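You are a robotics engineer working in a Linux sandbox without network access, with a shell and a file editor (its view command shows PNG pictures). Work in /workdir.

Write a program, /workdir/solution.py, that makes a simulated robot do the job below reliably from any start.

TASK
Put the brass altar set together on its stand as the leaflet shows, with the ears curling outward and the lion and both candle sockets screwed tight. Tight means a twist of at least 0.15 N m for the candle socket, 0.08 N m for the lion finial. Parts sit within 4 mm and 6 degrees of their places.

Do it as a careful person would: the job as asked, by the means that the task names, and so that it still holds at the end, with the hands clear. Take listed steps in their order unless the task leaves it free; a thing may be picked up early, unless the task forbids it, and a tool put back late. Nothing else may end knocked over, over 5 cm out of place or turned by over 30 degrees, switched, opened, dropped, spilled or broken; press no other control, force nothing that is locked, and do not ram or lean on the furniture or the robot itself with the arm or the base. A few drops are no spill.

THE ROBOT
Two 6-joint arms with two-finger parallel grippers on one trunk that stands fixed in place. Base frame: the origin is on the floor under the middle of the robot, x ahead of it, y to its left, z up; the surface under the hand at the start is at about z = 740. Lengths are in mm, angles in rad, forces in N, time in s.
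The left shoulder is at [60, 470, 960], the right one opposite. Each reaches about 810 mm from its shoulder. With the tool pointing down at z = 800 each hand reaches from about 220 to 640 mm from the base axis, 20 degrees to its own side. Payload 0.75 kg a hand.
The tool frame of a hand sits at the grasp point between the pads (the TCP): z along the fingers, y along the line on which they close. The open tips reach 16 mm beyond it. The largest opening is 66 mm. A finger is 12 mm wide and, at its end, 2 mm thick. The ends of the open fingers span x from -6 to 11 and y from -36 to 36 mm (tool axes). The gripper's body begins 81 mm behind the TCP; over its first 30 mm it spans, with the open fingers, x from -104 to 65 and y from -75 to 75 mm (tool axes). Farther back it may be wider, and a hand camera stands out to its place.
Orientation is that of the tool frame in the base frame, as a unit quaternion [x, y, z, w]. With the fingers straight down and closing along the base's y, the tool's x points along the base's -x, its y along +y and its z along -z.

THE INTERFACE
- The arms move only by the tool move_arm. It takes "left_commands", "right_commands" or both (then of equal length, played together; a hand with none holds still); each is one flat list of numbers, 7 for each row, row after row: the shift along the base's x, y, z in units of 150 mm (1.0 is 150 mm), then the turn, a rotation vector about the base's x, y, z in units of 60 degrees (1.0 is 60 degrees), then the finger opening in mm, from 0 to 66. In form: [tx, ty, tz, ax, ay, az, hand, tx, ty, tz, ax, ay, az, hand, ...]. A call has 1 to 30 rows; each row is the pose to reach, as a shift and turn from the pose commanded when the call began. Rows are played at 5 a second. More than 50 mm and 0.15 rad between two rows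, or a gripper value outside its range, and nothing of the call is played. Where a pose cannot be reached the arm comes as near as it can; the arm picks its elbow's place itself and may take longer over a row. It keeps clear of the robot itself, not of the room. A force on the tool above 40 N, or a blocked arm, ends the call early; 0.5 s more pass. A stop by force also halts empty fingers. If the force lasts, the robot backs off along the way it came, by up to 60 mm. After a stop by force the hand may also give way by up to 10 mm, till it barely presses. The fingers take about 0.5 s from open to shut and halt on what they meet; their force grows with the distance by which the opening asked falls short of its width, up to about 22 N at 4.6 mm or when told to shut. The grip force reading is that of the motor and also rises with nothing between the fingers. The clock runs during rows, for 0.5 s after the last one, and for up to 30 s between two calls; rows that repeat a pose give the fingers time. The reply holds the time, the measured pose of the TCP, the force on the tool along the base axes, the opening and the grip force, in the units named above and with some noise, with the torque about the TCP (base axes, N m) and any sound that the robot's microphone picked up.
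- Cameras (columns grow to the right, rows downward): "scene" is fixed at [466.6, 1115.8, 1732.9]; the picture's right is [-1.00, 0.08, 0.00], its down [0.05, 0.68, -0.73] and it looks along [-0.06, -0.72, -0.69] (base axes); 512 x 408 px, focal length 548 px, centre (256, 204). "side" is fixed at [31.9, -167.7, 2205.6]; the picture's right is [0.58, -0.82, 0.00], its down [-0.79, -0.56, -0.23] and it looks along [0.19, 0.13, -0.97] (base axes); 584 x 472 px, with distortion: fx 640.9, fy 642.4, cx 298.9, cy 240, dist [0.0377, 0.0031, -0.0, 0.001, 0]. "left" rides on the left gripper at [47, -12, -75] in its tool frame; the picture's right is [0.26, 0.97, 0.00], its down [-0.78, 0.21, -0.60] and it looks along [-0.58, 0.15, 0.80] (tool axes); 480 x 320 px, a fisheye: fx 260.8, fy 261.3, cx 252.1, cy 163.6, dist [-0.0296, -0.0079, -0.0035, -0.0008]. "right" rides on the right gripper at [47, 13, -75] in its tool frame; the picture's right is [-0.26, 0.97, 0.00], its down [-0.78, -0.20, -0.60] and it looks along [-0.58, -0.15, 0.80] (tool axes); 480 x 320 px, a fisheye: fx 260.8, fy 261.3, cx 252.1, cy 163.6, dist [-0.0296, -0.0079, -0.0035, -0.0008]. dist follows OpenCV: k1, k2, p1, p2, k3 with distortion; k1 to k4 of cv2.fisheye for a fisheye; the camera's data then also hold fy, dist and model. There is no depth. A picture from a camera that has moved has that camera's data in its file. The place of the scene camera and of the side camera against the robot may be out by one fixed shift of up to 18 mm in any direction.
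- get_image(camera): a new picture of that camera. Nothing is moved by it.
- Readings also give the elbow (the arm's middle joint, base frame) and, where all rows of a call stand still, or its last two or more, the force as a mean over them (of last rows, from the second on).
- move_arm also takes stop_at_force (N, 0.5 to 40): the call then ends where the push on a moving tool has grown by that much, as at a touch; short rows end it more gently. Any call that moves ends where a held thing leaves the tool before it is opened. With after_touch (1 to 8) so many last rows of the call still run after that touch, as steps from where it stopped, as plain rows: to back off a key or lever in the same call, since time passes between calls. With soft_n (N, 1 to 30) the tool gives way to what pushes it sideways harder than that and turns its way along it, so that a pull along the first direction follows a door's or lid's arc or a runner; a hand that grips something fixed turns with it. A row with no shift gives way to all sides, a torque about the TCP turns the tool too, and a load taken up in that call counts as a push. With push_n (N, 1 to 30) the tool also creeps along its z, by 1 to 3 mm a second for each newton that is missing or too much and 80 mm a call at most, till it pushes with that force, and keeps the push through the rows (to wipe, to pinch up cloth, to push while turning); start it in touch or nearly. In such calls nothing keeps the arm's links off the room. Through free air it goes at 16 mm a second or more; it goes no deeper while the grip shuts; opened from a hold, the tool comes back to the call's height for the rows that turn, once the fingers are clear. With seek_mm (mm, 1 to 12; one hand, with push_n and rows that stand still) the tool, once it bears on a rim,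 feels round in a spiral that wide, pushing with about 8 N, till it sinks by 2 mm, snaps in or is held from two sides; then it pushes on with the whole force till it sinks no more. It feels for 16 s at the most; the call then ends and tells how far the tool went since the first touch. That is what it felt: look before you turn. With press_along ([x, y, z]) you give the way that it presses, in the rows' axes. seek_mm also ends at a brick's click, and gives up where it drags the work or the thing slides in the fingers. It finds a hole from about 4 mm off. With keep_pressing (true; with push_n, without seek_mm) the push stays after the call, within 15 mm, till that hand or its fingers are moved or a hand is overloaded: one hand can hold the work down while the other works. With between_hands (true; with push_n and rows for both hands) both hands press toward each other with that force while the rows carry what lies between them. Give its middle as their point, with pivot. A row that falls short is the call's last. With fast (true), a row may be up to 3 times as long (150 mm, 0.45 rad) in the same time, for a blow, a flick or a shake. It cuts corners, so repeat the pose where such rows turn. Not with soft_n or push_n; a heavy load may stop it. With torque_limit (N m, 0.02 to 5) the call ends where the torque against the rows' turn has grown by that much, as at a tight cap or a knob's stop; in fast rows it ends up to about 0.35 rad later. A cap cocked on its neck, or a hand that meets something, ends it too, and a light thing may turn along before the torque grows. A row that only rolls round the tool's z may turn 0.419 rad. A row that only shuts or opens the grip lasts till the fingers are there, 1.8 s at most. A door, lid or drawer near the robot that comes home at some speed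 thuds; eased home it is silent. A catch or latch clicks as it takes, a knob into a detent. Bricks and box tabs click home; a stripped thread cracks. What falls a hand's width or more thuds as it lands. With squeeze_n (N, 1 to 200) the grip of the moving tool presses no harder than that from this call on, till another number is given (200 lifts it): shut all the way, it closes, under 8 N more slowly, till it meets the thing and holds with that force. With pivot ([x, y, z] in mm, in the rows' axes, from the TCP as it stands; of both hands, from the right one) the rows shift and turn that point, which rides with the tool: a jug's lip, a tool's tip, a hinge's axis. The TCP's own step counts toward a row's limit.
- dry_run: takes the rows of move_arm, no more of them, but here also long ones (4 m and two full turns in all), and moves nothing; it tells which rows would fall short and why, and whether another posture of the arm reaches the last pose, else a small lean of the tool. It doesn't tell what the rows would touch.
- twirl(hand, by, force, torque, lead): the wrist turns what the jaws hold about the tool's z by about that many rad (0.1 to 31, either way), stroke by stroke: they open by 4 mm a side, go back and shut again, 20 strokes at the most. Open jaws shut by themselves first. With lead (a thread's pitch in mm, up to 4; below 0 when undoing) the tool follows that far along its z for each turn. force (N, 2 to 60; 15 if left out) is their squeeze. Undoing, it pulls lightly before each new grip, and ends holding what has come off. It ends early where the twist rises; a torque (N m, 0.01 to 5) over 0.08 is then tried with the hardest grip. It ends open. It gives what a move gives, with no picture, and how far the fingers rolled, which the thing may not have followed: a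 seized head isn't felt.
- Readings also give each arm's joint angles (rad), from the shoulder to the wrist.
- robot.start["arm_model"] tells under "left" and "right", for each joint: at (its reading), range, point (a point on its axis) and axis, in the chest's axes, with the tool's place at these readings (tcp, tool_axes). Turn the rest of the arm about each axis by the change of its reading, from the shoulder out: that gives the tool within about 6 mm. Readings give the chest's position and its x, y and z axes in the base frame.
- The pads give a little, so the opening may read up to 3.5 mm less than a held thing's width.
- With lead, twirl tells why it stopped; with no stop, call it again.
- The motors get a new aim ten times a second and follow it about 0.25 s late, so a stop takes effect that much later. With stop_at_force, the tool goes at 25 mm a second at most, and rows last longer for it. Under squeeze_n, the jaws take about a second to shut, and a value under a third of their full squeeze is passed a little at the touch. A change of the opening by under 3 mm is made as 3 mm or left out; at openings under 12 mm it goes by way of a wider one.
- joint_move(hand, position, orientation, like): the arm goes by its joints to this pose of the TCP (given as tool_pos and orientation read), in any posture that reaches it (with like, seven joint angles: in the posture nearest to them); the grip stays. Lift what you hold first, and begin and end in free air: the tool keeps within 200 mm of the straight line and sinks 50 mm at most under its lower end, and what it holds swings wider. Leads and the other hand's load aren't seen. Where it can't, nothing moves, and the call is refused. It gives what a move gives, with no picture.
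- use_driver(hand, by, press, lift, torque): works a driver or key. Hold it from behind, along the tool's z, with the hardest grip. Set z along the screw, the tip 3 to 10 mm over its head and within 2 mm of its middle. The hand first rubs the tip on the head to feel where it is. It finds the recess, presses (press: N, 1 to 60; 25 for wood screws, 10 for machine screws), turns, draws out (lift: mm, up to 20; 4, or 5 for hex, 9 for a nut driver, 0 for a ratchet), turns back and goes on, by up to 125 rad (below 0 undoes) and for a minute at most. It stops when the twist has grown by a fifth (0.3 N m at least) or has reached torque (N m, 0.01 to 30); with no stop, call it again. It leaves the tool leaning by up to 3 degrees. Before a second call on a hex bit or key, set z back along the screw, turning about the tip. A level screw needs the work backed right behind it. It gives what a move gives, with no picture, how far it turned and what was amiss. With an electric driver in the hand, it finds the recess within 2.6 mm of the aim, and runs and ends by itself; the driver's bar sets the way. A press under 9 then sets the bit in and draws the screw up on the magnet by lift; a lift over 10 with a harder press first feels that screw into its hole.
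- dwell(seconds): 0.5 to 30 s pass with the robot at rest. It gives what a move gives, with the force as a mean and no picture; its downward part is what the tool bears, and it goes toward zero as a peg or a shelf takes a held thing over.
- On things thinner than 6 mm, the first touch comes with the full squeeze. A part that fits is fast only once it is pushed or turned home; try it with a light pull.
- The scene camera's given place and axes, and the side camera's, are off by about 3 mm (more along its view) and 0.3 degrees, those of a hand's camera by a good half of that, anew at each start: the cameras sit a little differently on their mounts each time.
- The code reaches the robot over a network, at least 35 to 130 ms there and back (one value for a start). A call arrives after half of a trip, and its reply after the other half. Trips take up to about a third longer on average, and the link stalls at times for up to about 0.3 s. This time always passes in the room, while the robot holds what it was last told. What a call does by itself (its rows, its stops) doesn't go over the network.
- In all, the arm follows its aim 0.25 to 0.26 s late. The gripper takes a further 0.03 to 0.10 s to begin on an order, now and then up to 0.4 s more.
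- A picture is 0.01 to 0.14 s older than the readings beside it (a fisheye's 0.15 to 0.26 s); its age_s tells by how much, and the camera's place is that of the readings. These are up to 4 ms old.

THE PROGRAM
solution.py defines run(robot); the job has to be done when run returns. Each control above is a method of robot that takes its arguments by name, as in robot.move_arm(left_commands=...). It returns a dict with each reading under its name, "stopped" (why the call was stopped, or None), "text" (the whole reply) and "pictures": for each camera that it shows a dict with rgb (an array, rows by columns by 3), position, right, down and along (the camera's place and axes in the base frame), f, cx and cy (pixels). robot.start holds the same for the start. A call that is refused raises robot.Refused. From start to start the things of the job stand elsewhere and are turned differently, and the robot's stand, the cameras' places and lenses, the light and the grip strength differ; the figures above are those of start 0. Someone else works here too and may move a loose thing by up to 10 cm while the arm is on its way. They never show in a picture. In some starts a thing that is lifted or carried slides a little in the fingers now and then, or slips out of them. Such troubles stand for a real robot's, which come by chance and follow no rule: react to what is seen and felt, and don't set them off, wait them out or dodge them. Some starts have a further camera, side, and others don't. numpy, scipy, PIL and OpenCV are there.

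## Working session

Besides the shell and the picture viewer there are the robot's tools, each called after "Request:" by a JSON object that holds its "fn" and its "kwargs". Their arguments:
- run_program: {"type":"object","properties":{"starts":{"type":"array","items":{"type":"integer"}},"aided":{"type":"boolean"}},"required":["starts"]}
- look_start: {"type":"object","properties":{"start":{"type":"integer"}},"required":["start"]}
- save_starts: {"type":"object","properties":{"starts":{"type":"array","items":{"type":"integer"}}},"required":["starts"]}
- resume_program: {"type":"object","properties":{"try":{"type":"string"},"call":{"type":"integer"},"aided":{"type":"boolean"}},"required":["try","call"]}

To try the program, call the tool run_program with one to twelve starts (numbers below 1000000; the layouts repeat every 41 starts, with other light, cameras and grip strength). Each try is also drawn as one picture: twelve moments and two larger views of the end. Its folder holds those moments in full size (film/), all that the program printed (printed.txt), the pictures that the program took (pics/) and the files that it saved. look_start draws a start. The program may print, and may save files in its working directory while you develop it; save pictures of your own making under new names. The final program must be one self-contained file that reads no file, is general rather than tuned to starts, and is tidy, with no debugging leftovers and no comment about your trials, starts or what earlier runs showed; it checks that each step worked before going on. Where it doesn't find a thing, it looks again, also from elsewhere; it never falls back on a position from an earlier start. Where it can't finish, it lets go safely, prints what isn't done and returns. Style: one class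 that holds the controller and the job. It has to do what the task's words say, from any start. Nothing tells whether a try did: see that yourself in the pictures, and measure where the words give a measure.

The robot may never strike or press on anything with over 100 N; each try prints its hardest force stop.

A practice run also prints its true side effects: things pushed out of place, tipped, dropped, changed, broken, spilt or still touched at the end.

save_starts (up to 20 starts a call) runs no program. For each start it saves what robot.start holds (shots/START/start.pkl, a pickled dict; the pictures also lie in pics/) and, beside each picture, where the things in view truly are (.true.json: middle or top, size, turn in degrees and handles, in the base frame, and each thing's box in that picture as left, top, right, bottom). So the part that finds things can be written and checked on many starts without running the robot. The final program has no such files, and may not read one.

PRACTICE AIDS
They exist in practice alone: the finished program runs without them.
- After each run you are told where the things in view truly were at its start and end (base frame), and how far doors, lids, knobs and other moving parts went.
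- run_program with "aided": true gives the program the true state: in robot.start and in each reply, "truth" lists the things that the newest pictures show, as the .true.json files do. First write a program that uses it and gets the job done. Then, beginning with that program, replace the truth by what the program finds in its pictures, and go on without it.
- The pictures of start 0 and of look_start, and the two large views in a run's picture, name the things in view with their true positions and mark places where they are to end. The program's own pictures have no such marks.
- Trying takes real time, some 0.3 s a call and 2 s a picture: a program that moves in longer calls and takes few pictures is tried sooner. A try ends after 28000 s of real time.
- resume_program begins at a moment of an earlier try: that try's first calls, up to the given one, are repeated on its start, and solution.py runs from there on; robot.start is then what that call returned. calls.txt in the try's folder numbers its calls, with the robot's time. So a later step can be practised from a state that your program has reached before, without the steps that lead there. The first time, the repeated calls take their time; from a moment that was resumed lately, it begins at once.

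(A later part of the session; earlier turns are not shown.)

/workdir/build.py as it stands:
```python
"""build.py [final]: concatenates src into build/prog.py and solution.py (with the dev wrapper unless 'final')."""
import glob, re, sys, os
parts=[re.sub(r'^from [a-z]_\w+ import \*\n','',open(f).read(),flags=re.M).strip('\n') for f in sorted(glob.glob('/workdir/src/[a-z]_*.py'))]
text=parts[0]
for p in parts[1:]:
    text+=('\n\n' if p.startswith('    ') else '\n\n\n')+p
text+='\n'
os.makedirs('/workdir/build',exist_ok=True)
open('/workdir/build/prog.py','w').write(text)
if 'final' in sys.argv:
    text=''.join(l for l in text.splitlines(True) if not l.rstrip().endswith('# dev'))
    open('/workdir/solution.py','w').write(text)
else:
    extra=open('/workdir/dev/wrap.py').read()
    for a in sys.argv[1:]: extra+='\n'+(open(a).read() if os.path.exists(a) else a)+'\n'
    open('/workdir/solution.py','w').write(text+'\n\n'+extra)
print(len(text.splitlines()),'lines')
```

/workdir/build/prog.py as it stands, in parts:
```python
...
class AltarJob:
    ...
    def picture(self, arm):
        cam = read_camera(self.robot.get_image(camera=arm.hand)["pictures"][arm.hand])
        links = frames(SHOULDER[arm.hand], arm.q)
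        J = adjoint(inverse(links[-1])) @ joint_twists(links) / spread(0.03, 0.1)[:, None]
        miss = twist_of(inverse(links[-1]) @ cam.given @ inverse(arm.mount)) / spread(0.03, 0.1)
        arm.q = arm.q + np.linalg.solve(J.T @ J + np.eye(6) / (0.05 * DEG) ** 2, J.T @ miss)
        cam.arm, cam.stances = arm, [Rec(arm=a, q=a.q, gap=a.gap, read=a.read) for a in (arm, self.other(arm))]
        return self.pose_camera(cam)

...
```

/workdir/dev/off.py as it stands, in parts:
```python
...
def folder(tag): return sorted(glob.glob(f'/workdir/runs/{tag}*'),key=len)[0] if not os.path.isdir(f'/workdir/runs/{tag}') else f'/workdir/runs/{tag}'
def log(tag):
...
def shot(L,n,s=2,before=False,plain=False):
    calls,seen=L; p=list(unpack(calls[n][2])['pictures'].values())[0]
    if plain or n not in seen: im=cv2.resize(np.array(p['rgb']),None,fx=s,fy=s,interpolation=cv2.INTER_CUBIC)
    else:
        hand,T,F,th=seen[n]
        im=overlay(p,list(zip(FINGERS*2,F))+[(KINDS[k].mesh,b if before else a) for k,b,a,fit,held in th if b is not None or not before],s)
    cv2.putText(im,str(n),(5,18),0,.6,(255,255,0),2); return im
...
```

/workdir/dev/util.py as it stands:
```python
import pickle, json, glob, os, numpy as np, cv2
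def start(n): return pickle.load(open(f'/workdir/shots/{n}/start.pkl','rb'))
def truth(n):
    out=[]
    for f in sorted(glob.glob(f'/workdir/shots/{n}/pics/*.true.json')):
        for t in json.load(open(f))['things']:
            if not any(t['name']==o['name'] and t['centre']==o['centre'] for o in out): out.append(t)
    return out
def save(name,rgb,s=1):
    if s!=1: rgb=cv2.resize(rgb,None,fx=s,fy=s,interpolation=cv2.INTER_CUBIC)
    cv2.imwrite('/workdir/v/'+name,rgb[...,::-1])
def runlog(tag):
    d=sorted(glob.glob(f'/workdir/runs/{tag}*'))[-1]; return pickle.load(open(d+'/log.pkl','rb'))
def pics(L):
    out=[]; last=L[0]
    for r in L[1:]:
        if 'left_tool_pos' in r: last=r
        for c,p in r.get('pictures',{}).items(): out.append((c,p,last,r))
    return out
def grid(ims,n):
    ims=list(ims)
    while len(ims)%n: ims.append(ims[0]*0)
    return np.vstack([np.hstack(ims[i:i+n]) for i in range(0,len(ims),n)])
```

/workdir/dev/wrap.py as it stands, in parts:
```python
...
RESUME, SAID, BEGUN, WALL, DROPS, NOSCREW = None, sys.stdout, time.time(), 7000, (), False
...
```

Request:
{"fn": "run_program", "kwargs": {"starts": [8,20,14,30,0,2,3,22,24,27], "aided": true}}

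```text
start 8: the program ran to its end; ended at 3540 s after 1670 calls; force stops 0; side effects: none; picture: runs/029_start8/film.png
truly, at the start (base frame, mm): altar stand middle [500.0, 22.0, 755.0], turned -90.0 degrees; candlestick foot middle [458.0, 322.0, 822.0], turned 180.0 degrees; brass baluster middle [633.0, 210.0, 763.0], turned 54.0 degrees; wax catcher middle [331.0, 285.0, 753.0], turned -76.0 degrees; brass sleeve middle [372.0, 429.0, 760.0], turned 142.0 degrees; altar candle middle [374.0, -143.0, 781.0], turned -101.0 degrees; candlestick foot middle [591.0, -296.0, 822.0], turned -74.0 degrees; brass baluster middle [662.0, -178.0, 763.0], turned 70.0 degrees; wax catcher middle [529.0, -436.0, 753.0], turned 3.0 degrees; brass sleeve middle [440.0, -322.0, 760.0], turned 59.0 degrees; altar candle middle [345.0, -300.0, 781.0], turned -101.0 degrees; brass incense burner middle [665.0, 458.0, 791.0], turned 69.0 degrees; burner ear middle [363.0, -201.0, 787.0], turned -101.0 degrees; burner ear middle [353.0, -256.0, 787.0], turned -101.0 degrees; burner lid middle [479.0, -247.0, 761.0], turned -12.0 degrees; candle socket middle [339.0, 188.0, 756.0], turned -104.0 degrees
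truly, at the end (base frame, mm): altar stand middle [500.0, 22.0, 755.0], turned -90.0 degrees; candlestick foot middle [502.0, 159.0, 846.0], turned 164.0 degrees; brass baluster middle [502.0, 158.0, 829.0], turned 23.0 degrees; wax catcher middle [502.0, 159.0, 865.0], turned -107.0 degrees; brass sleeve middle [502.0, 159.0, 898.0], turned 129.0 degrees; altar candle middle [373.0, -143.0, 781.0], turned -101.0 degrees; candlestick foot middle [501.0, -116.0, 846.0], turned -44.0 degrees; brass baluster middle [501.0, -116.0, 829.0], turned 73.0 degrees; wax catcher middle [501.0, -116.0, 865.0], turned 21.0 degrees; brass sleeve middle [501.0, -116.0, 898.0], turned 23.0 degrees; altar candle middle [364.0, -282.0, 800.0], turned -105.0 degrees; brass incense burner middle [501.0, 21.0, 815.0], turned -90.0 degrees; burner ear middle [502.0, 93.0, 865.0], turned 90.0 degrees; burner ear middle [502.0, -50.0, 865.0], turned -89.0 degrees; burner lid middle [502.0, 22.0, 881.0], turned 91.0 degrees; candle socket middle [502.0, 159.0, 938.0], turned 13.0 degrees
Setback: the ear slipped out of the fingers.
Setback: the lid slipped out of the fingers.
Setback: the foot slipped out of the fingers.
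Setback: the baluster slipped out of the fingers.
Setback: the catcher slipped out of the fingers.
Setback: the sleeve slipped out of the fingers.
Setback: the socket slipped out of the fingers.
Setback: the candle slipped out of the fingers.
Setback: the candle isn't to be seen.
Setback: the candle isn't to be seen.
Setback: the candle isn't to be seen.
Setback: the candle isn't to be seen.
Setback: the candle isn't to be seen.
Setback: the candle isn't to be seen.
Setback: the candle isn't to be seen.
Setback: the candle isn't to be seen.
Setback: the candle isn't to be seen.
Setback: the candle isn't to be seen.
Setback: the candle isn't to be seen.
Setback: the candle isn't to be seen.
Setback: the candle isn't to be seen.
Setback: the candle isn't to be seen.
Setback: the candle isn't to be seen.
Setback: the candle isn't to be seen.
Setback: the candle isn't to be seen.
Not done: candle, candle.
wall 4043 in calls 3489

start 20: the program ran to its end; ended at 2244 s after 958 calls; force stops 0; side effects: none; picture: runs/029_start20/film.png
truly, at the start (base frame, mm): altar stand middle [515.0, 50.0, 755.0], turned -90.0 degrees; candlestick foot middle [359.0, 456.0, 822.0], turned 92.0 degrees; brass baluster middle [710.0, 120.0, 763.0], turned 179.0 degrees; wax catcher middle [491.0, 329.0, 753.0], turned 36.0 degrees; brass sleeve middle [528.0, 513.0, 760.0], turned -97.0 degrees; altar candle middle [455.0, -287.0, 781.0], turned -117.0 degrees; candlestick foot middle [562.0, -254.0, 822.0], turned -9.0 degrees; brass baluster middle [376.0, -502.0, 763.0], turned 179.0 degrees; wax catcher middle [569.0, -387.0, 753.0], turned 97.0 degrees; brass sleeve middle [363.0, 71.0, 760.0], turned -134.0 degrees; altar candle middle [382.0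, -430.0, 781.0], turned -117.0 degrees; brass incense burner middle [657.0, 295.0, 791.0], turned 102.0 degrees; burner ear middle [428.0, -340.0, 787.0], turned -117.0 degrees; burner ear middle [403.0, -390.0, 787.0], turned -117.0 degrees; burner lid middle [395.0, -78.0, 761.0], turned -20.0 degrees; candle socket middle [306.0, 42.0, 756.0], turned 103.0 degrees
truly, at the end (base frame, mm): altar stand middle [515.0, 50.0, 755.0], turned -90.0 degrees; candlestick foot middle [359.0, 456.0, 822.0], turned 92.0 degrees; brass baluster middle [776.0, 175.0, 758.0], turned 111.0 degrees; wax catcher middle [491.0, 329.0, 753.0], turned 36.0 degrees; brass sleeve middle [528.0, 513.0, 760.0], turned -97.0 degrees; altar candle middle [454.0, -289.0, 781.0], turned -117.0 degrees; candlestick foot middle [562.0, -254.0, 822.0], turned -9.0 degrees; brass baluster middle [376.0, -502.0, 763.0], turned 179.0 degrees; wax catcher middle [569.0, -387.0, 753.0], turned 97.0 degrees; brass sleeve middle [363.0, 71.0, 760.0], turned -134.0 degrees; altar candle middle [383.0, -432.0, 781.0], turned -117.0 degrees; brass incense burner middle [515.0, 50.0, 815.0], turned 91.0 degrees; burner ear middle [516.0, -22.0, 865.0], turned -89.0 degrees; burner ear middle [405.0, -428.0, 771.0], turned -130.0 degrees; burner lid middle [395.0, -78.0, 761.0], turned -20.0 degrees; candle socket middle [306.0, 42.0, 756.0], turned 103.0 degrees
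Setback: the baluster slipped out of the fingers.
Setback: the ear slipped out of the fingers.
Setback: the ear isn't to be seen.
Setback: the ear isn't to be seen.
Setback: the ear isn't to be seen.
Setback: the ear isn't to be seen.
Setback: the ear isn't to be seen.
Setback: the ear isn't to be seen.
Setback: the ear isn't to be seen.
Setback: the left arm was stopped on its way.
Setback: the ear slipped out of the fingers.
Setback: the ear isn't to be seen.
Setback: the ear isn't to be seen.
Setback: the ear isn't to be seen.
Setback: the ear isn't to be seen.
Setback: the ear isn't to be seen.
Setback: the ear isn't to be seen.
Setback: the ear isn't to be seen.
Not done: ear, ear, lid, lion, foot, foot, baluster, baluster, catcher, catcher, sleeve, sleeve, socket, socket, candle, candle.
wall 2294 in calls 1806

start 14: the program ran to its end; ended at 3681 s after 1463 calls; force stops 0; side effects: none; picture: runs/029_start14/film.png
truly, at the start (base frame, mm): altar stand middle [415.0, 0.0, 755.0], turned -90.0 degrees; candlestick foot middle [544.0, 225.0, 822.0], turned -23.0 degrees; brass baluster middle [237.0, 415.0, 763.0], turned 42.0 degrees; wax catcher middle [285.0, 218.0, 753.0], turned -108.0 degrees; brass sleeve middle [331.0, 321.0, 760.0], turned 104.0 degrees; altar candle middle [251.0, -225.0, 781.0], turned -97.0 degrees; candlestick foot middle [531.0, -337.0, 822.0], turned -66.0 degrees; brass baluster middle [519.0, -178.0, 763.0], turned -10.0 degrees; wax catcher middle [378.0, -271.0, 753.0], turned 43.0 degrees; brass sleeve middle [253.0, 40.0, 760.0], turned 176.0 degrees; altar candle middle [231.0, -384.0, 781.0], turned -97.0 degrees; brass incense burner middle [464.0, 404.0, 791.0], turned -77.0 degrees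; burner ear middle [244.0, -284.0, 787.0], turned -97.0 degrees; burner ear middle [237.0, -339.0, 787.0], turned -97.0 degrees; burner lid middle [279.0, -103.0, 761.0], turned -149.0 degrees; candle socket middle [227.0, 95.0, 756.0], turned 159.0 degrees
truly, at the end (base frame, mm): altar stand middle [415.0, 0.0, 755.0], turned -90.0 degrees; candlestick foot middle [544.0, 225.0, 822.0], turned -23.0 degrees; brass baluster middle [237.0, 415.0, 763.0], turned 42.0 degrees; wax catcher middle [285.0, 218.0, 753.0], turned -108.0 degrees; brass sleeve middle [331.0, 321.0, 760.0], turned 104.0 degrees; altar candle middle [251.0, -225.0, 781.0], turned -97.0 degrees; candlestick foot middle [397.0, -217.0, 825.0], turned -24.0 degrees; brass baluster middle [519.0, -178.0, 763.0], turned -10.0 degrees; wax catcher middle [372.0, -287.0, 756.0], turned 50.0 degrees; brass sleeve middle [253.0, 40.0, 760.0], turned 176.0 degrees; altar candle middle [231.0, -384.0, 781.0], turned -97.0 degrees; brass incense burner middle [416.0, 1.0, 815.0], turned -90.0 degrees; burner ear middle [416.0, -70.0, 865.0], turned -90.0 degrees; burner ear middle [416.0, 72.0, 865.0], turned 90.0 degrees; burner lid middle [416.0, 2.0, 881.0], turned -91.0 degrees; candle socket middle [227.0, 95.0, 756.0], turned 159.0 degrees
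Setback: the ear slipped out of the fingers.
Setback: the lid slipped out of the fingers.
Setback: still held.
Setback: the right hand was stopped short.
Setback: the foot slipped out of the fingers.
Setback: the foot isn't to be seen.
Setback: the foot isn't to be seen.
Setback: the foot isn't to be seen.
Setback: the foot isn't to be seen.
Setback: the foot isn't to be seen.
Setback: the foot isn't to be seen.
Setback: the foot isn't to be seen.
Setback: the foot isn't to be seen.
Setback: the foot isn't to be seen.
Setback: the foot isn't to be seen.
Setback: the foot isn't to be seen.
Setback: the foot isn't to be seen.
Setback: the foot isn't to be seen.
Setback: the foot isn't to be seen.
Setback: the foot isn't to be seen.
Not done: foot, foot, baluster, baluster, catcher, catcher, sleeve, sleeve, socket, socket, candle, candle.
wall 3890 in calls 3105

start 30: the program ran to its end; ended at 1608 s after 787 calls; force stops 0; side effects: none; picture: runs/029_start30/film.png
truly, at the start (base frame, mm): altar stand middle [515.0, 100.0, 755.0], turned -90.0 degrees; candlestick foot middle [367.0, 372.0, 822.0], turned 81.0 degrees; brass baluster middle [475.0, 425.0, 763.0], turned -2.0 degrees; wax catcher middle [364.0, 103.0, 753.0], turned -132.0 degrees; brass sleeve middle [344.0, 203.0, 760.0], turned 167.0 degrees; altar candle middle [334.0, -178.0, 781.0], turned -86.0 degrees; candlestick foot middle [616.0, -157.0, 822.0], turned -144.0 degrees; brass baluster middle [546.0, -253.0, 763.0], turned -103.0 degrees; wax catcher middle [544.0, -398.0, 753.0], turned 164.0 degrees; brass sleeve middle [641.0, 197.0, 760.0], turned 130.0 degrees; altar candle middle [345.0, -338.0, 781.0], turned -86.0 degrees; brass incense burner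 middle [639.0, 343.0, 791.0], turned 78.0 degrees; burner ear middle [338.0, -237.0, 787.0], turned -86.0 degrees; burner ear middle [341.0, -293.0, 787.0], turned -86.0 degrees; burner lid middle [506.0, -164.0, 761.0], turned -96.0 degrees; candle socket middle [421.0, 8.0, 756.0], turned 77.0 degrees
truly, at the end (base frame, mm): altar stand middle [515.0, 100.0, 755.0], turned -90.0 degrees; candlestick foot middle [516.0, 237.0, 846.0], turned 25.0 degrees; brass baluster middle [517.0, 237.0, 829.0], turned 46.0 degrees; wax catcher middle [517.0, 237.0, 865.0], turned -117.0 degrees; brass sleeve middle [516.0, 236.0, 898.0], turned 172.0 degrees; altar candle middle [516.0, 237.0, 973.0], turned -31.0 degrees; candlestick foot middle [516.0, -37.0, 846.0], turned -130.0 degrees; brass baluster middle [516.0, -37.0, 829.0], turned -43.0 degrees; wax catcher middle [517.0, -37.0, 865.0], turned -115.0 degrees; brass sleeve middle [517.0, -37.0, 898.0], turned -141.0 degrees; altar candle middle [516.0, -37.0, 973.0], turned 9.0 degrees; brass incense burner middle [516.0, 100.0, 815.0], turned -90.0 degrees; burner ear middle [515.0, 28.0, 865.0], turned -90.0 degrees; burner ear middle [517.0, 171.0, 865.0], turned 90.0 degrees; burner lid middle [516.0, 100.0, 881.0], turned -91.0 degrees; candle socket middle [516.0, -37.0, 938.0], turned 90.0 degrees
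Setback: the sleeve slipped out of the fingers.
Setback: the ear slipped out of the fingers.
Setback: the lid is no longer where it was.
Setback: the lid slipped out of the fingers.
Setback: the foot slipped out of the fingers.
Setback: the baluster slipped out of the fingers.
Setback: the catcher slipped out of the fingers.
Setback: the socket slipped out of the fingers.
Setback: the candle slipped out of the fingers.
The altar set is together.
wall 2358 in calls 1932

start 0: the program ran to its end; ended at 591 s after 250 calls; force stops 0; side effects: none; picture: runs/029_start0/film.png
truly, at the start (base frame, mm): altar stand middle [383.0, 108.0, 755.0], turned -93.0 degrees; candlestick foot middle [516.0, 155.0, 822.0], turned -164.0 degrees; brass baluster middle [475.0, 551.0, 763.0], turned -94.0 degrees; wax catcher middle [236.0, 242.0, 753.0], turned -87.0 degrees; brass sleeve middle [242.0, 366.0, 760.0], turned 134.0 degrees; altar candle middle [271.0, -137.0, 781.0], turned -97.0 degrees; candlestick foot middle [543.0, -234.0, 822.0], turned -110.0 degrees; brass baluster middle [364.0, -246.0, 763.0], turned -94.0 degrees; wax catcher middle [398.0, -394.0, 753.0], turned 104.0 degrees; brass sleeve middle [565.0, -66.0, 760.0], turned -100.0 degrees; altar candle middle [252.0, -296.0, 781.0], turned -97.0 degrees; brass incense burner middle [414.0, 415.0, 791.0], turned -179.0 degrees; burner ear middle [264.0, -196.0, 787.0], turned -97.0 degrees; burner ear middle [257.0, -252.0, 787.0], turned -97.0 degrees; burner lid middle [428.0, -152.0, 761.0], turned 36.0 degrees; candle socket middle [248.0, 129.0, 756.0], turned 30.0 degrees
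truly, at the end (base frame, mm): altar stand middle [383.0, 108.0, 755.0], turned -93.0 degrees; candlestick foot middle [516.0, 155.0, 822.0], turned -164.0 degrees; brass baluster middle [475.0, 551.0, 763.0], turned -94.0 degrees; wax catcher middle [236.0, 242.0, 753.0], turned -87.0 degrees; brass sleeve middle [242.0, 366.0, 760.0], turned 134.0 degrees; altar candle middle [271.0, -138.0, 781.0], turned -97.0 degrees; candlestick foot middle [543.0, -234.0, 822.0], turned -110.0 degrees; brass baluster middle [364.0, -246.0, 763.0], turned -94.0 degrees; wax catcher middle [398.0, -394.0, 753.0], turned 104.0 degrees; brass sleeve middle [565.0, -66.0, 760.0], turned -100.0 degrees; altar candle middle [252.0, -297.0, 781.0], turned -104.0 degrees; brass incense burner middle [383.0, 107.0, 815.0], turned 87.0 degrees; burner ear middle [379.0, 36.0, 865.0], turned -93.0 degrees; burner ear middle [263.0, -295.0, 768.0], turned -166.0 degrees; burner lid middle [428.0, -152.0, 761.0], turned 36.0 degrees; candle socket middle [248.0, 129.0, 756.0], turned 30.0 degrees
Setback: the ear slipped out of the fingers.
Setback: the ear isn't to be seen.
Setback: the ear isn't to be seen.
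Setback: no hand can bring the ear to its place.
Setback: no hand can bring the ear to its place.
Setback: no hand can bring the ear to its place.
Setback: no hand can bring the ear to its place.
Setback: no hand can bring the ear to its place.
Setback: no hand can bring the ear to its place.
Setback: no hand can bring the ear to its place.
Setback: no hand can bring the ear to its place.
Setback: no hand can bring the ear to its place.
Setback: no hand can bring the ear to its place.
Setback: no hand can bring the ear to its place.
Setback: no hand can bring the ear to its place.
Setback: no hand can bring the ear to its place.
Setback: no hand can bring the ear to its place.
Setback: no hand can bring the ear to its place.
Setback: no hand can bring the ear to its place.
Setback: no hand can bring the ear to its place.
Setback: no hand can bring the ear to its place.
Not done: ear, lid, lion, foot, foot, baluster, baluster, catcher, catcher, sleeve, sleeve, socket, socket, candle, candle.
wall 827 in calls 518

start 2: the program ran to its end; ended at 563 s after 280 calls; force stops 0; side effects: none; picture: runs/029_start2/film.png
truly, at the start (base frame, mm): altar stand middle [406.0, 88.0, 755.0], turned -89.0 degrees; candlestick foot middle [566.0, 314.0, 822.0], turned 172.0 degrees; brass baluster middle [358.0, 430.0, 763.0], turned -96.0 degrees; wax catcher middle [259.0, 292.0, 753.0], turned -81.0 degrees; brass sleeve middle [271.0, 469.0, 760.0], turned -118.0 degrees; altar candle middle [251.0, -77.0, 781.0], turned -88.0 degrees; candlestick foot middle [535.0, 57.0, 822.0], turned 125.0 degrees; brass baluster middle [294.0, -357.0, 763.0], turned -96.0 degrees; wax catcher middle [447.0, -285.0, 753.0], turned 169.0 degrees; brass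 sleeve middle [305.0, 116.0, 760.0], turned 127.0 degrees; altar candle middle [256.0, -237.0, 781.0], turned -88.0 degrees; brass incense burner middle [506.0, 480.0, 791.0], turned -31.0 degrees; burner ear middle [253.0, -136.0, 787.0], turned -88.0 degrees; burner ear middle [254.0, -192.0, 787.0], turned -88.0 degrees; burner lid middle [377.0, -173.0, 761.0], turned 73.0 degrees; candle socket middle [227.0, 161.0, 756.0], turned 120.0 degrees
truly, at the end (base frame, mm): altar stand middle [406.0, 88.0, 755.0], turned -89.0 degrees; candlestick foot middle [566.0, 314.0, 822.0], turned 172.0 degrees; brass baluster middle [358.0, 430.0, 763.0], turned -96.0 degrees; wax catcher middle [259.0, 292.0, 753.0], turned -81.0 degrees; brass sleeve middle [271.0, 469.0, 760.0], turned -118.0 degrees; altar candle middle [252.0, -77.0, 781.0], turned -89.0 degrees; candlestick foot middle [535.0, 57.0, 822.0], turned 125.0 degrees; brass baluster middle [294.0, -357.0, 763.0], turned -96.0 degrees; wax catcher middle [447.0, -285.0, 753.0], turned 169.0 degrees; brass sleeve middle [305.0, 116.0, 760.0], turned 127.0 degrees; altar candle middle [255.0, -237.0, 781.0], turned -87.0 degrees; brass incense burner middle [406.0, 89.0, 815.0], turned -89.0 degrees; burner ear middle [408.0, 17.0, 865.0], turned -89.0 degrees; burner ear middle [212.0, -337.0, 744.0], turned -80.0 degrees; burner lid middle [377.0, -173.0, 761.0], turned 73.0 degrees; candle socket middle [227.0, 161.0, 756.0], turned 120.0 degrees
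Setback: the burner slipped out of the fingers.
Setback: the ear slipped out of the fingers.
Setback: the fingers missed the ear.
Setback: the right hand was stopped short.
Setback: the fingers missed the ear.
Setback: the fingers missed the ear.
Setback: the fingers missed the ear.
Setback: the fingers missed the ear.
Setback: the fingers missed the ear.
Setback: the fingers missed the ear.
Setback: the fingers missed the ear.
Setback: the fingers missed the ear.
Setback: the fingers missed the ear.
Setback: the fingers missed the ear.
Setback: the right hand was stopped short.
Setback: the fingers missed the ear.
Setback: the fingers missed the ear.
Setback: the fingers missed the ear.
Setback: the fingers missed the ear.
Setback: the fingers missed the ear.
Not done: ear, lid, lion, foot, foot, baluster, baluster, catcher, catcher, sleeve, sleeve, socket, socket, candle, candle.
wall 781 in calls 501

start 3: the program ran to its end; ended at 1569 s after 735 calls; force stops 0; side effects: none; picture: runs/029_start3/film.png
truly, at the start (base frame, mm): altar stand middle [391.0, 124.0, 755.0], turned -90.0 degrees; candlestick foot middle [449.0, 523.0, 822.0], turned -131.0 degrees; brass baluster middle [275.0, 294.0, 763.0], turned -126.0 degrees; wax catcher middle [226.0, 431.0, 753.0], turned 99.0 degrees; brass sleeve middle [415.0, 425.0, 760.0], turned -19.0 degrees; altar candle middle [250.0, -133.0, 781.0], turned -92.0 degrees; candlestick foot middle [423.0, -255.0, 822.0], turned 21.0 degrees; brass baluster middle [569.0, 48.0, 763.0], turned -13.0 degrees; wax catcher middle [414.0, -435.0, 753.0], turned -74.0 degrees; brass sleeve middle [333.0, -296.0, 760.0], turned 116.0 degrees; altar candle middle [245.0, -293.0, 781.0],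 turned -92.0 degrees; brass incense burner middle [549.0, 302.0, 791.0], turned -132.0 degrees; burner ear middle [248.0, -192.0, 787.0], turned -92.0 degrees; burner ear middle [246.0, -248.0, 787.0], turned -92.0 degrees; burner lid middle [523.0, -332.0, 761.0], turned -80.0 degrees; candle socket middle [254.0, 99.0, 756.0], turned 55.0 degrees
truly, at the end (base frame, mm): altar stand middle [391.0, 122.0, 755.0], turned -89.0 degrees; candlestick foot middle [391.0, 259.0, 846.0], turned 159.0 degrees; brass baluster middle [391.0, 259.0, 829.0], turned -172.0 degrees; wax catcher middle [391.0, 260.0, 865.0], turned 145.0 degrees; brass sleeve middle [391.0, 259.0, 898.0], turned -144.0 degrees; altar candle middle [391.0, 259.0, 973.0], turned -57.0 degrees; candlestick foot middle [394.0, -16.0, 846.0], turned 51.0 degrees; brass baluster middle [394.0, -16.0, 829.0], turned -67.0 degrees; wax catcher middle [394.0, -16.0, 865.0], turned -69.0 degrees; brass sleeve middle [394.0, -16.0, 898.0], turned 73.0 degrees; altar candle middle [394.0, -15.0, 973.0], turned -151.0 degrees; brass incense burner middle [391.0, 122.0, 815.0], turned 90.0 degrees; burner ear middle [391.0, 194.0, 865.0], turned 90.0 degrees; burner ear middle [392.0, 51.0, 865.0], turned -89.0 degrees; burner lid middle [391.0, 122.0, 881.0], turned -89.0 degrees; candle socket middle [391.0, 259.0, 938.0], turned 133.0 degrees
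Setback: the ear slipped out of the fingers.
Setback: the lid slipped out of the fingers.
Setback: the lid is no longer where it was.
Setback: the foot slipped out of the fingers.
Setback: still held.
Setback: the foot slipped out of the fingers.
Setback: the baluster slipped out of the fingers.
Setback: the catcher slipped out of the fingers.
Setback: the sleeve slipped out of the fingers.
Setback: the socket slipped out of the fingers.
Setback: the candle slipped out of the fingers.
The altar set is together.
wall 2312 in calls 1927

start 22: the program ran to its end; ended at 1605 s after 794 calls; force stops 0; side effects: none; picture: runs/029_start22/film.png
truly, at the start (base frame, mm): altar stand middle [464.0, 67.0, 755.0], turned -91.0 degrees; candlestick foot middle [661.0, 301.0, 822.0], turned -46.0 degrees; brass baluster middle [580.0, 180.0, 763.0], turned -139.0 degrees; wax catcher middle [329.0, 222.0, 753.0], turned -32.0 degrees; brass sleeve middle [390.0, 467.0, 760.0], turned -111.0 degrees; altar candle middle [356.0, -267.0, 781.0], turned -99.0 degrees; candlestick foot middle [592.0, -332.0, 822.0], turned 71.0 degrees; brass baluster middle [607.0, -118.0, 763.0], turned 46.0 degrees; wax catcher middle [533.0, -445.0, 753.0], turned 86.0 degrees; brass sleeve middle [334.0, 110.0, 760.0], turned 100.0 degrees; altar candle middle [332.0, -425.0, 781.0], turned -99.0 degrees; brass incense burner middle [430.0, 379.0, 791.0], turned -1.0 degrees; burner ear middle [347.0, -326.0, 787.0], turned -99.0 degrees; burner ear middle [339.0, -381.0, 787.0], turned -99.0 degrees; burner lid middle [533.0, -222.0, 761.0], turned 23.0 degrees; candle socket middle [345.0, -34.0, 756.0], turned 79.0 degrees
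truly, at the end (base frame, mm): altar stand middle [464.0, 67.0, 755.0], turned -91.0 degrees; candlestick foot middle [467.0, 204.0, 846.0], turned -47.0 degrees; brass baluster middle [467.0, 204.0, 829.0], turned -127.0 degrees; wax catcher middle [467.0, 205.0, 865.0], turned -38.0 degrees; brass sleeve middle [466.0, 204.0, 898.0], turned -143.0 degrees; altar candle middle [464.0, -70.0, 973.0], turned -48.0 degrees; candlestick foot middle [463.0, -70.0, 846.0], turned 77.0 degrees; brass baluster middle [463.0, -69.0, 829.0], turned 66.0 degrees; wax catcher middle [463.0, -70.0, 865.0], turned 111.0 degrees; brass sleeve middle [463.0, -69.0, 898.0], turned 86.0 degrees; altar candle middle [467.0, 204.0, 973.0], turned -21.0 degrees; brass incense burner middle [465.0, 67.0, 815.0], turned -91.0 degrees; burner ear middle [466.0, 138.0, 865.0], turned 89.0 degrees; burner ear middle [464.0, -4.0, 865.0], turned -91.0 degrees; burner lid middle [466.0, 66.0, 881.0], turned 89.0 degrees; candle socket middle [463.0, -70.0, 938.0], turned 78.0 degrees
Setback: the ear slipped out of the fingers.
Setback: the lid slipped out of the fingers.
Setback: still held.
Setback: the baluster slipped out of the fingers.
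Setback: the catcher slipped out of the fingers.
Setback: the catcher slipped out of the fingers.
Setback: the sleeve slipped out of the fingers.
Setback: the socket slipped out of the fingers.
Setback: the candle slipped out of the fingers.
The altar set is together.
wall 2366 in calls 1975

start 24: the program ran to its end; ended at 2296 s after 1012 calls; force stops 0; side effects: none; picture: runs/029_start24/film.png
truly, at the start (base frame, mm): altar stand middle [414.0, 99.0, 755.0], turned -90.0 degrees; candlestick foot middle [289.0, 407.0, 822.0], turned -87.0 degrees; brass baluster middle [468.0, 440.0, 763.0], turned 80.0 degrees; wax catcher middle [235.0, 292.0, 753.0], turned -73.0 degrees; brass sleeve middle [355.0, 553.0, 760.0], turned 6.0 degrees; altar candle middle [235.0, -95.0, 781.0], turned -87.0 degrees; candlestick foot middle [557.0, 29.0, 822.0], turned -111.0 degrees; brass baluster middle [550.0, -112.0, 763.0], turned -23.0 degrees; wax catcher middle [574.0, -359.0, 753.0], turned -40.0 degrees; brass sleeve middle [270.0, 20.0, 760.0], turned -130.0 degrees; altar candle middle [242.0, -254.0, 781.0], turned -87.0 degrees; brass incense burner middle [611.0, 306.0, 791.0], turned -92.0 degrees; burner ear middle [237.0, -154.0, 787.0], turned -87.0 degrees; burner ear middle [240.0, -210.0, 787.0], turned -87.0 degrees; burner lid middle [379.0, -246.0, 761.0], turned 23.0 degrees; candle socket middle [279.0, -33.0, 756.0], turned 171.0 degrees
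truly, at the end (base frame, mm): altar stand middle [414.0, 99.0, 755.0], turned -90.0 degrees; candlestick foot middle [289.0, 407.0, 822.0], turned -87.0 degrees; brass baluster middle [468.0, 440.0, 763.0], turned 80.0 degrees; wax catcher middle [235.0, 292.0, 753.0], turned -73.0 degrees; brass sleeve middle [355.0, 553.0, 760.0], turned 6.0 degrees; altar candle middle [235.0, -95.0, 781.0], turned -87.0 degrees; candlestick foot middle [557.0, 29.0, 822.0], turned -111.0 degrees; brass baluster middle [550.0, -112.0, 763.0], turned -23.0 degrees; wax catcher middle [574.0, -359.0, 753.0], turned -40.0 degrees; brass sleeve middle [270.0, 20.0, 760.0], turned -130.0 degrees; altar candle middle [242.0, -255.0, 781.0], turned -87.0 degrees; brass incense burner middle [415.0, 98.0, 815.0], turned -90.0 degrees; burner ear middle [226.0, -156.0, 768.0], turned -19.0 degrees; burner ear middle [240.0, -211.0, 787.0], turned -87.0 degrees; burner lid middle [379.0, -246.0, 761.0], turned 23.0 degrees; candle socket middle [279.0, -33.0, 756.0], turned 171.0 degrees
Setback: the ear slipped out of the fingers.
Setback: the ear isn't to be seen.
Setback: the ear isn't to be seen.
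Setback: the ear isn't to be seen.
Setback: the ear isn't to be seen.
Setback: the ear isn't to be seen.
Setback: the ear isn't to be seen.
Setback: the ear isn't to be seen.
Setback: the ear isn't to be seen.
Setback: the ear isn't to be seen.
Setback: the ear isn't to be seen.
Setback: the ear isn't to be seen.
Setback: the ear isn't to be seen.
Setback: the ear isn't to be seen.
Setback: the ear isn't to be seen.
Setback: the ear isn't to be seen.
Setback: the ear isn't to be seen.
Setback: the ear isn't to be seen.
Not done: ear, ear, lid, lion, foot, foot, baluster, baluster, catcher, catcher, sleeve, sleeve, socket, socket, candle, candle.
wall 2384 in calls 1879

start 27: the program ran to its end; ended at 2340 s after 1036 calls; force stops 0; side effects: none; picture: runs/029_start27/film.png
truly, at the start (base frame, mm): altar stand middle [465.0, 50.0, 755.0], turned -90.0 degrees; candlestick foot middle [604.0, 216.0, 822.0], turned 121.0 degrees; brass baluster middle [325.0, 316.0, 763.0], turned 79.0 degrees; wax catcher middle [491.0, 374.0, 753.0], turned -154.0 degrees; brass sleeve middle [280.0, 148.0, 760.0], turned -141.0 degrees; altar candle middle [322.0, -193.0, 781.0], turned -100.0 degrees; candlestick foot middle [600.0, -115.0, 822.0], turned 164.0 degrees; brass baluster middle [498.0, -398.0, 763.0], turned 40.0 degrees; wax catcher middle [369.0, -473.0, 753.0], turned -20.0 degrees; brass sleeve middle [294.0, 71.0, 760.0], turned 171.0 degrees; altar candle middle [294.0, -351.0, 781.0], turned -100.0 degrees; brass incense burner middle [671.0, 359.0, 791.0], turned 115.0 degrees; burner ear middle [311.0, -251.0, 787.0], turned -100.0 degrees; burner ear middle [302.0, -306.0, 787.0], turned -100.0 degrees; burner lid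 middle [542.0, -242.0, 761.0], turned -150.0 degrees; candle socket middle [563.0, 118.0, 756.0], turned 82.0 degrees
truly, at the end (base frame, mm): altar stand middle [465.0, 50.0, 755.0], turned -90.0 degrees; candlestick foot middle [604.0, 216.0, 822.0], turned 121.0 degrees; brass baluster middle [325.0, 316.0, 763.0], turned 79.0 degrees; wax catcher middle [491.0, 374.0, 753.0], turned -154.0 degrees; brass sleeve middle [280.0, 148.0, 760.0], turned -141.0 degrees; altar candle middle [320.0, -192.0, 781.0], turned -100.0 degrees; candlestick foot middle [600.0, -115.0, 822.0], turned 164.0 degrees; brass baluster middle [498.0, -398.0, 763.0], turned 40.0 degrees; wax catcher middle [369.0, -473.0, 753.0], turned -20.0 degrees; brass sleeve middle [294.0, 71.0, 760.0], turned 171.0 degrees; altar candle middle [292.0, -350.0, 781.0], turned -100.0 degrees; brass incense burner middle [466.0, 49.0, 815.0], turned 90.0 degrees; burner ear middle [466.0, -23.0, 865.0], turned -90.0 degrees; burner ear middle [315.0, -322.0, 771.0], turned -102.0 degrees; burner lid middle [542.0, -242.0, 761.0], turned -150.0 degrees; candle socket middle [330.0, 131.0, 756.0], turned 78.0 degrees
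Setback: the socket slipped out of the fingers.
Setback: the ear slipped out of the fingers.
Setback: the ear isn't to be seen.
Setback: the fingers missed the ear.
Setback: the ear is no longer where it was.
Setback: the ear is no longer where it was.
Setback: the ear isn't to be seen.
Setback: the ear isn't to be seen.
Setback: the fingers missed the ear.
Setback: the ear is no longer where it was.
Setback: the ear isn't to be seen.
Setback: the ear isn't to be seen.
Setback: the ear isn't to be seen.
Setback: the ear isn't to be seen.
Setback: the ear isn't to be seen.
Setback: the ear isn't to be seen.
Setback: the ear isn't to be seen.
Setback: the ear isn't to be seen.
Setback: the ear isn't to be seen.
Setback: the ear isn't to be seen.
Setback: the ear isn't to be seen.
Setback: the ear isn't to be seen.
Not done: ear, lid, lion, foot, foot, baluster, baluster, catcher, catcher, sleeve, sleeve, socket, socket, candle, candle.
wall 2417 in calls 1936
```

```bash
cd /workdir; python build.py
cd runs; for s in 8 20 14 30; do echo "-- $s"; grep -m1 -A11 "leg lion.*width 52" 029_start$s/said.txt | tr -s ' ' | cut -c1-120 | grep -E "leg|gap|left|lost|SETB|found"; done; grep -h -A3 DROP 029_start*/said.txt | grep -E "DROP|found" | tr -s ' ' | cut -c1-70 | awk '{printf "%s | ", $0} /DROP/ && 0 {print ""} END {print ""}' | sed 's/\[[0-9]*\] DROP/\nDROP/g' | grep -E "ear|candle|foot"
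```

```text
2211 lines
-- 8
[38] leg lion right cost 13.85 pitch 67.0 width 52 relay
[43] gap 39.6 of 52 moved [-2.11 -0.41 -0.41]
[45] held -0.05 in hand [-0.27 -0.75 -0.53 1.44 -1.53 3.24] gap 32.1
[57] left off [ 1.35 -0.97 -0.77 1.71 -1.75 1.18] proof -0.01
[57] lost lion [ 414.91 -490.88 754.4 ]
[63] found lion [ 432.2 -478.89 755.47] lean 98
-- 20
[38] leg lion right cost 10.5 pitch 68.0 width 52 relay
[45] gap 32.1 of 52 moved [-0.43 3. 0.37]
[47] held -0.09 in hand [ 1.61 -1.94 -0.12 1.21 0.63 0.58] gap 32.1
[59] left off [ 1.63 -0.43 0.25 -0.79 -0.51 1.19] proof -0.07
[59] lost lion [ 455.66 -210.03 755.63]
[67] found lion [ 453.49 -234.23 756.14] lean 97
-- 14
[38] leg lion right cost 5.97 pitch 119.0 width 52 relay
[43] gap 32.3 of 52 moved [-1.87 -1.32 -0.08]
[45] held -0.03 in hand [ 2.35 -2.12 0. 0.91 0.56 -1.53] gap 32.3
[57] left off [ 1.94 1.43 -0.07 1.25 -0.53 -2.22] proof -0.1
[57] lost lion [ 470.75 -228.9 756.05]
[64] found lion [ 459.23 -228.59 755.4 ] lean 97
-- 30
[38] leg lion left cost 7.17 pitch 122.0 width 52 relay
[44] gap 31.1 of 52 moved [-0.28 0.22 0.71]
[46] held -0.06 in hand [-1.18 -0.95 1.05 2.81 0.11 2.42] gap 31.1
[59] left off [ 0.18 0.79 0.47 0.16 -0.99 0.7 ] proof -0.03
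[59] lost lion [513.8 329.24 755.21]
[65] found lion [498.83 319.97 756.11] lean 97
DROP ear 30 [ 268.88 -248.12 813.81] lean 3 | 
DROP ear 80 [ 308.25 -316.73 838.89] lean 12 | [110] found ear [ 397.29 -355.17 743.87] lean 91 | 
DROP foot 30 [ 525.87 -322.85 800.95] lean 0 | 
DROP ear 50 [ 225.63 -194.42 824.26] lean 5 | [101] found ear [ 169.06 -287.8 743.84] lean 90 | 
DROP ear 30 [ 446.23 -387.45 806.48] lean 15 | 
DROP ear 0 [ 339.13 -369.71 779.12] lean 1 | [108] found ear [ 337.79 -369.08 745.06] lean 0 | 
DROP foot 80 [ 566.23 -249.79 790.03] lean 0 | 
DROP candle 50 [ 384.32 -239.63 806.41] lean 1 | [705] found candle [ 383.32 -239. 739.97] lean 0 | 
DROP ear 50 [ 235.99 -136.89 832.06] lean 1 | 
DROP ear 30 [ 329.32 -276.65 787.48] lean 4 | 
DROP ear 0 [ 250.42 -182.06 779.95] lean 1 | [86] found ear [ 249.48 -182.25 745.09] lean 0 | 
DROP foot 0 [444.33 516.92 774.49] lean 1 | 
DROP candle 0 [ 253.15 -132.89 782.24] lean 0 | [667] found candle [ 252.4 -133.36 744.98] lean 0 | 
DROP ear 50 [ 386.33 -261.69 783.43] lean 1 | [164] found ear [ 436.67 -287.58 744.25] lean 91 | 
DROP foot 50 [413.28 338.95 789.03] lean 1 | [360] found foot [394.71 341.52 740.04] lean 0 | 
DROP candle 80 [ 386.43 -275.44 806.28] lean 8 | [721] found candle [ 385.94 -274.93 739.99] lean 0 | 
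DROP ear 0 [ 352.78 -240.67 781.28] lean 2 | [126] found ear [ 352.04 -244.09 745.07] lean 0 | 
DROP foot 30 [469.11 296.76 785.35] lean 1 | [357] found foot [463.54 314.34 740.03] lean 0 | 
DROP candle 30 [ 361.36 -282.05 797.18] lean 0 | 
```

```bash
cd /workdir/dev; export OMP_NUM_THREADS=1; cat > fell.py <<'E'
from off import *
ims=[]
for a in sys.argv[1:]:
    tag,kind=a.split(':'); tag='029_start'+tag
    txt=open(folder(tag)+'/said.txt').read()
    n=int(re.findall(r'\[(\d+)\] DROP '+kind,txt)[0]); L=log(tag)
    ns=[m for m in L[0] if m>n and L[0][m][0]=='get_image'][:3]
    for m in ns:
        im=shot(L,m,1); cv2.putText(im,a,(60,18),0,.6,(255,255,0),2); ims.append(im)
save('a.png',grid(ims,3))
E
python fell.py 0:ear 2:ear 20:ear 24:ear 27:ear
```

```text
(no output)
```

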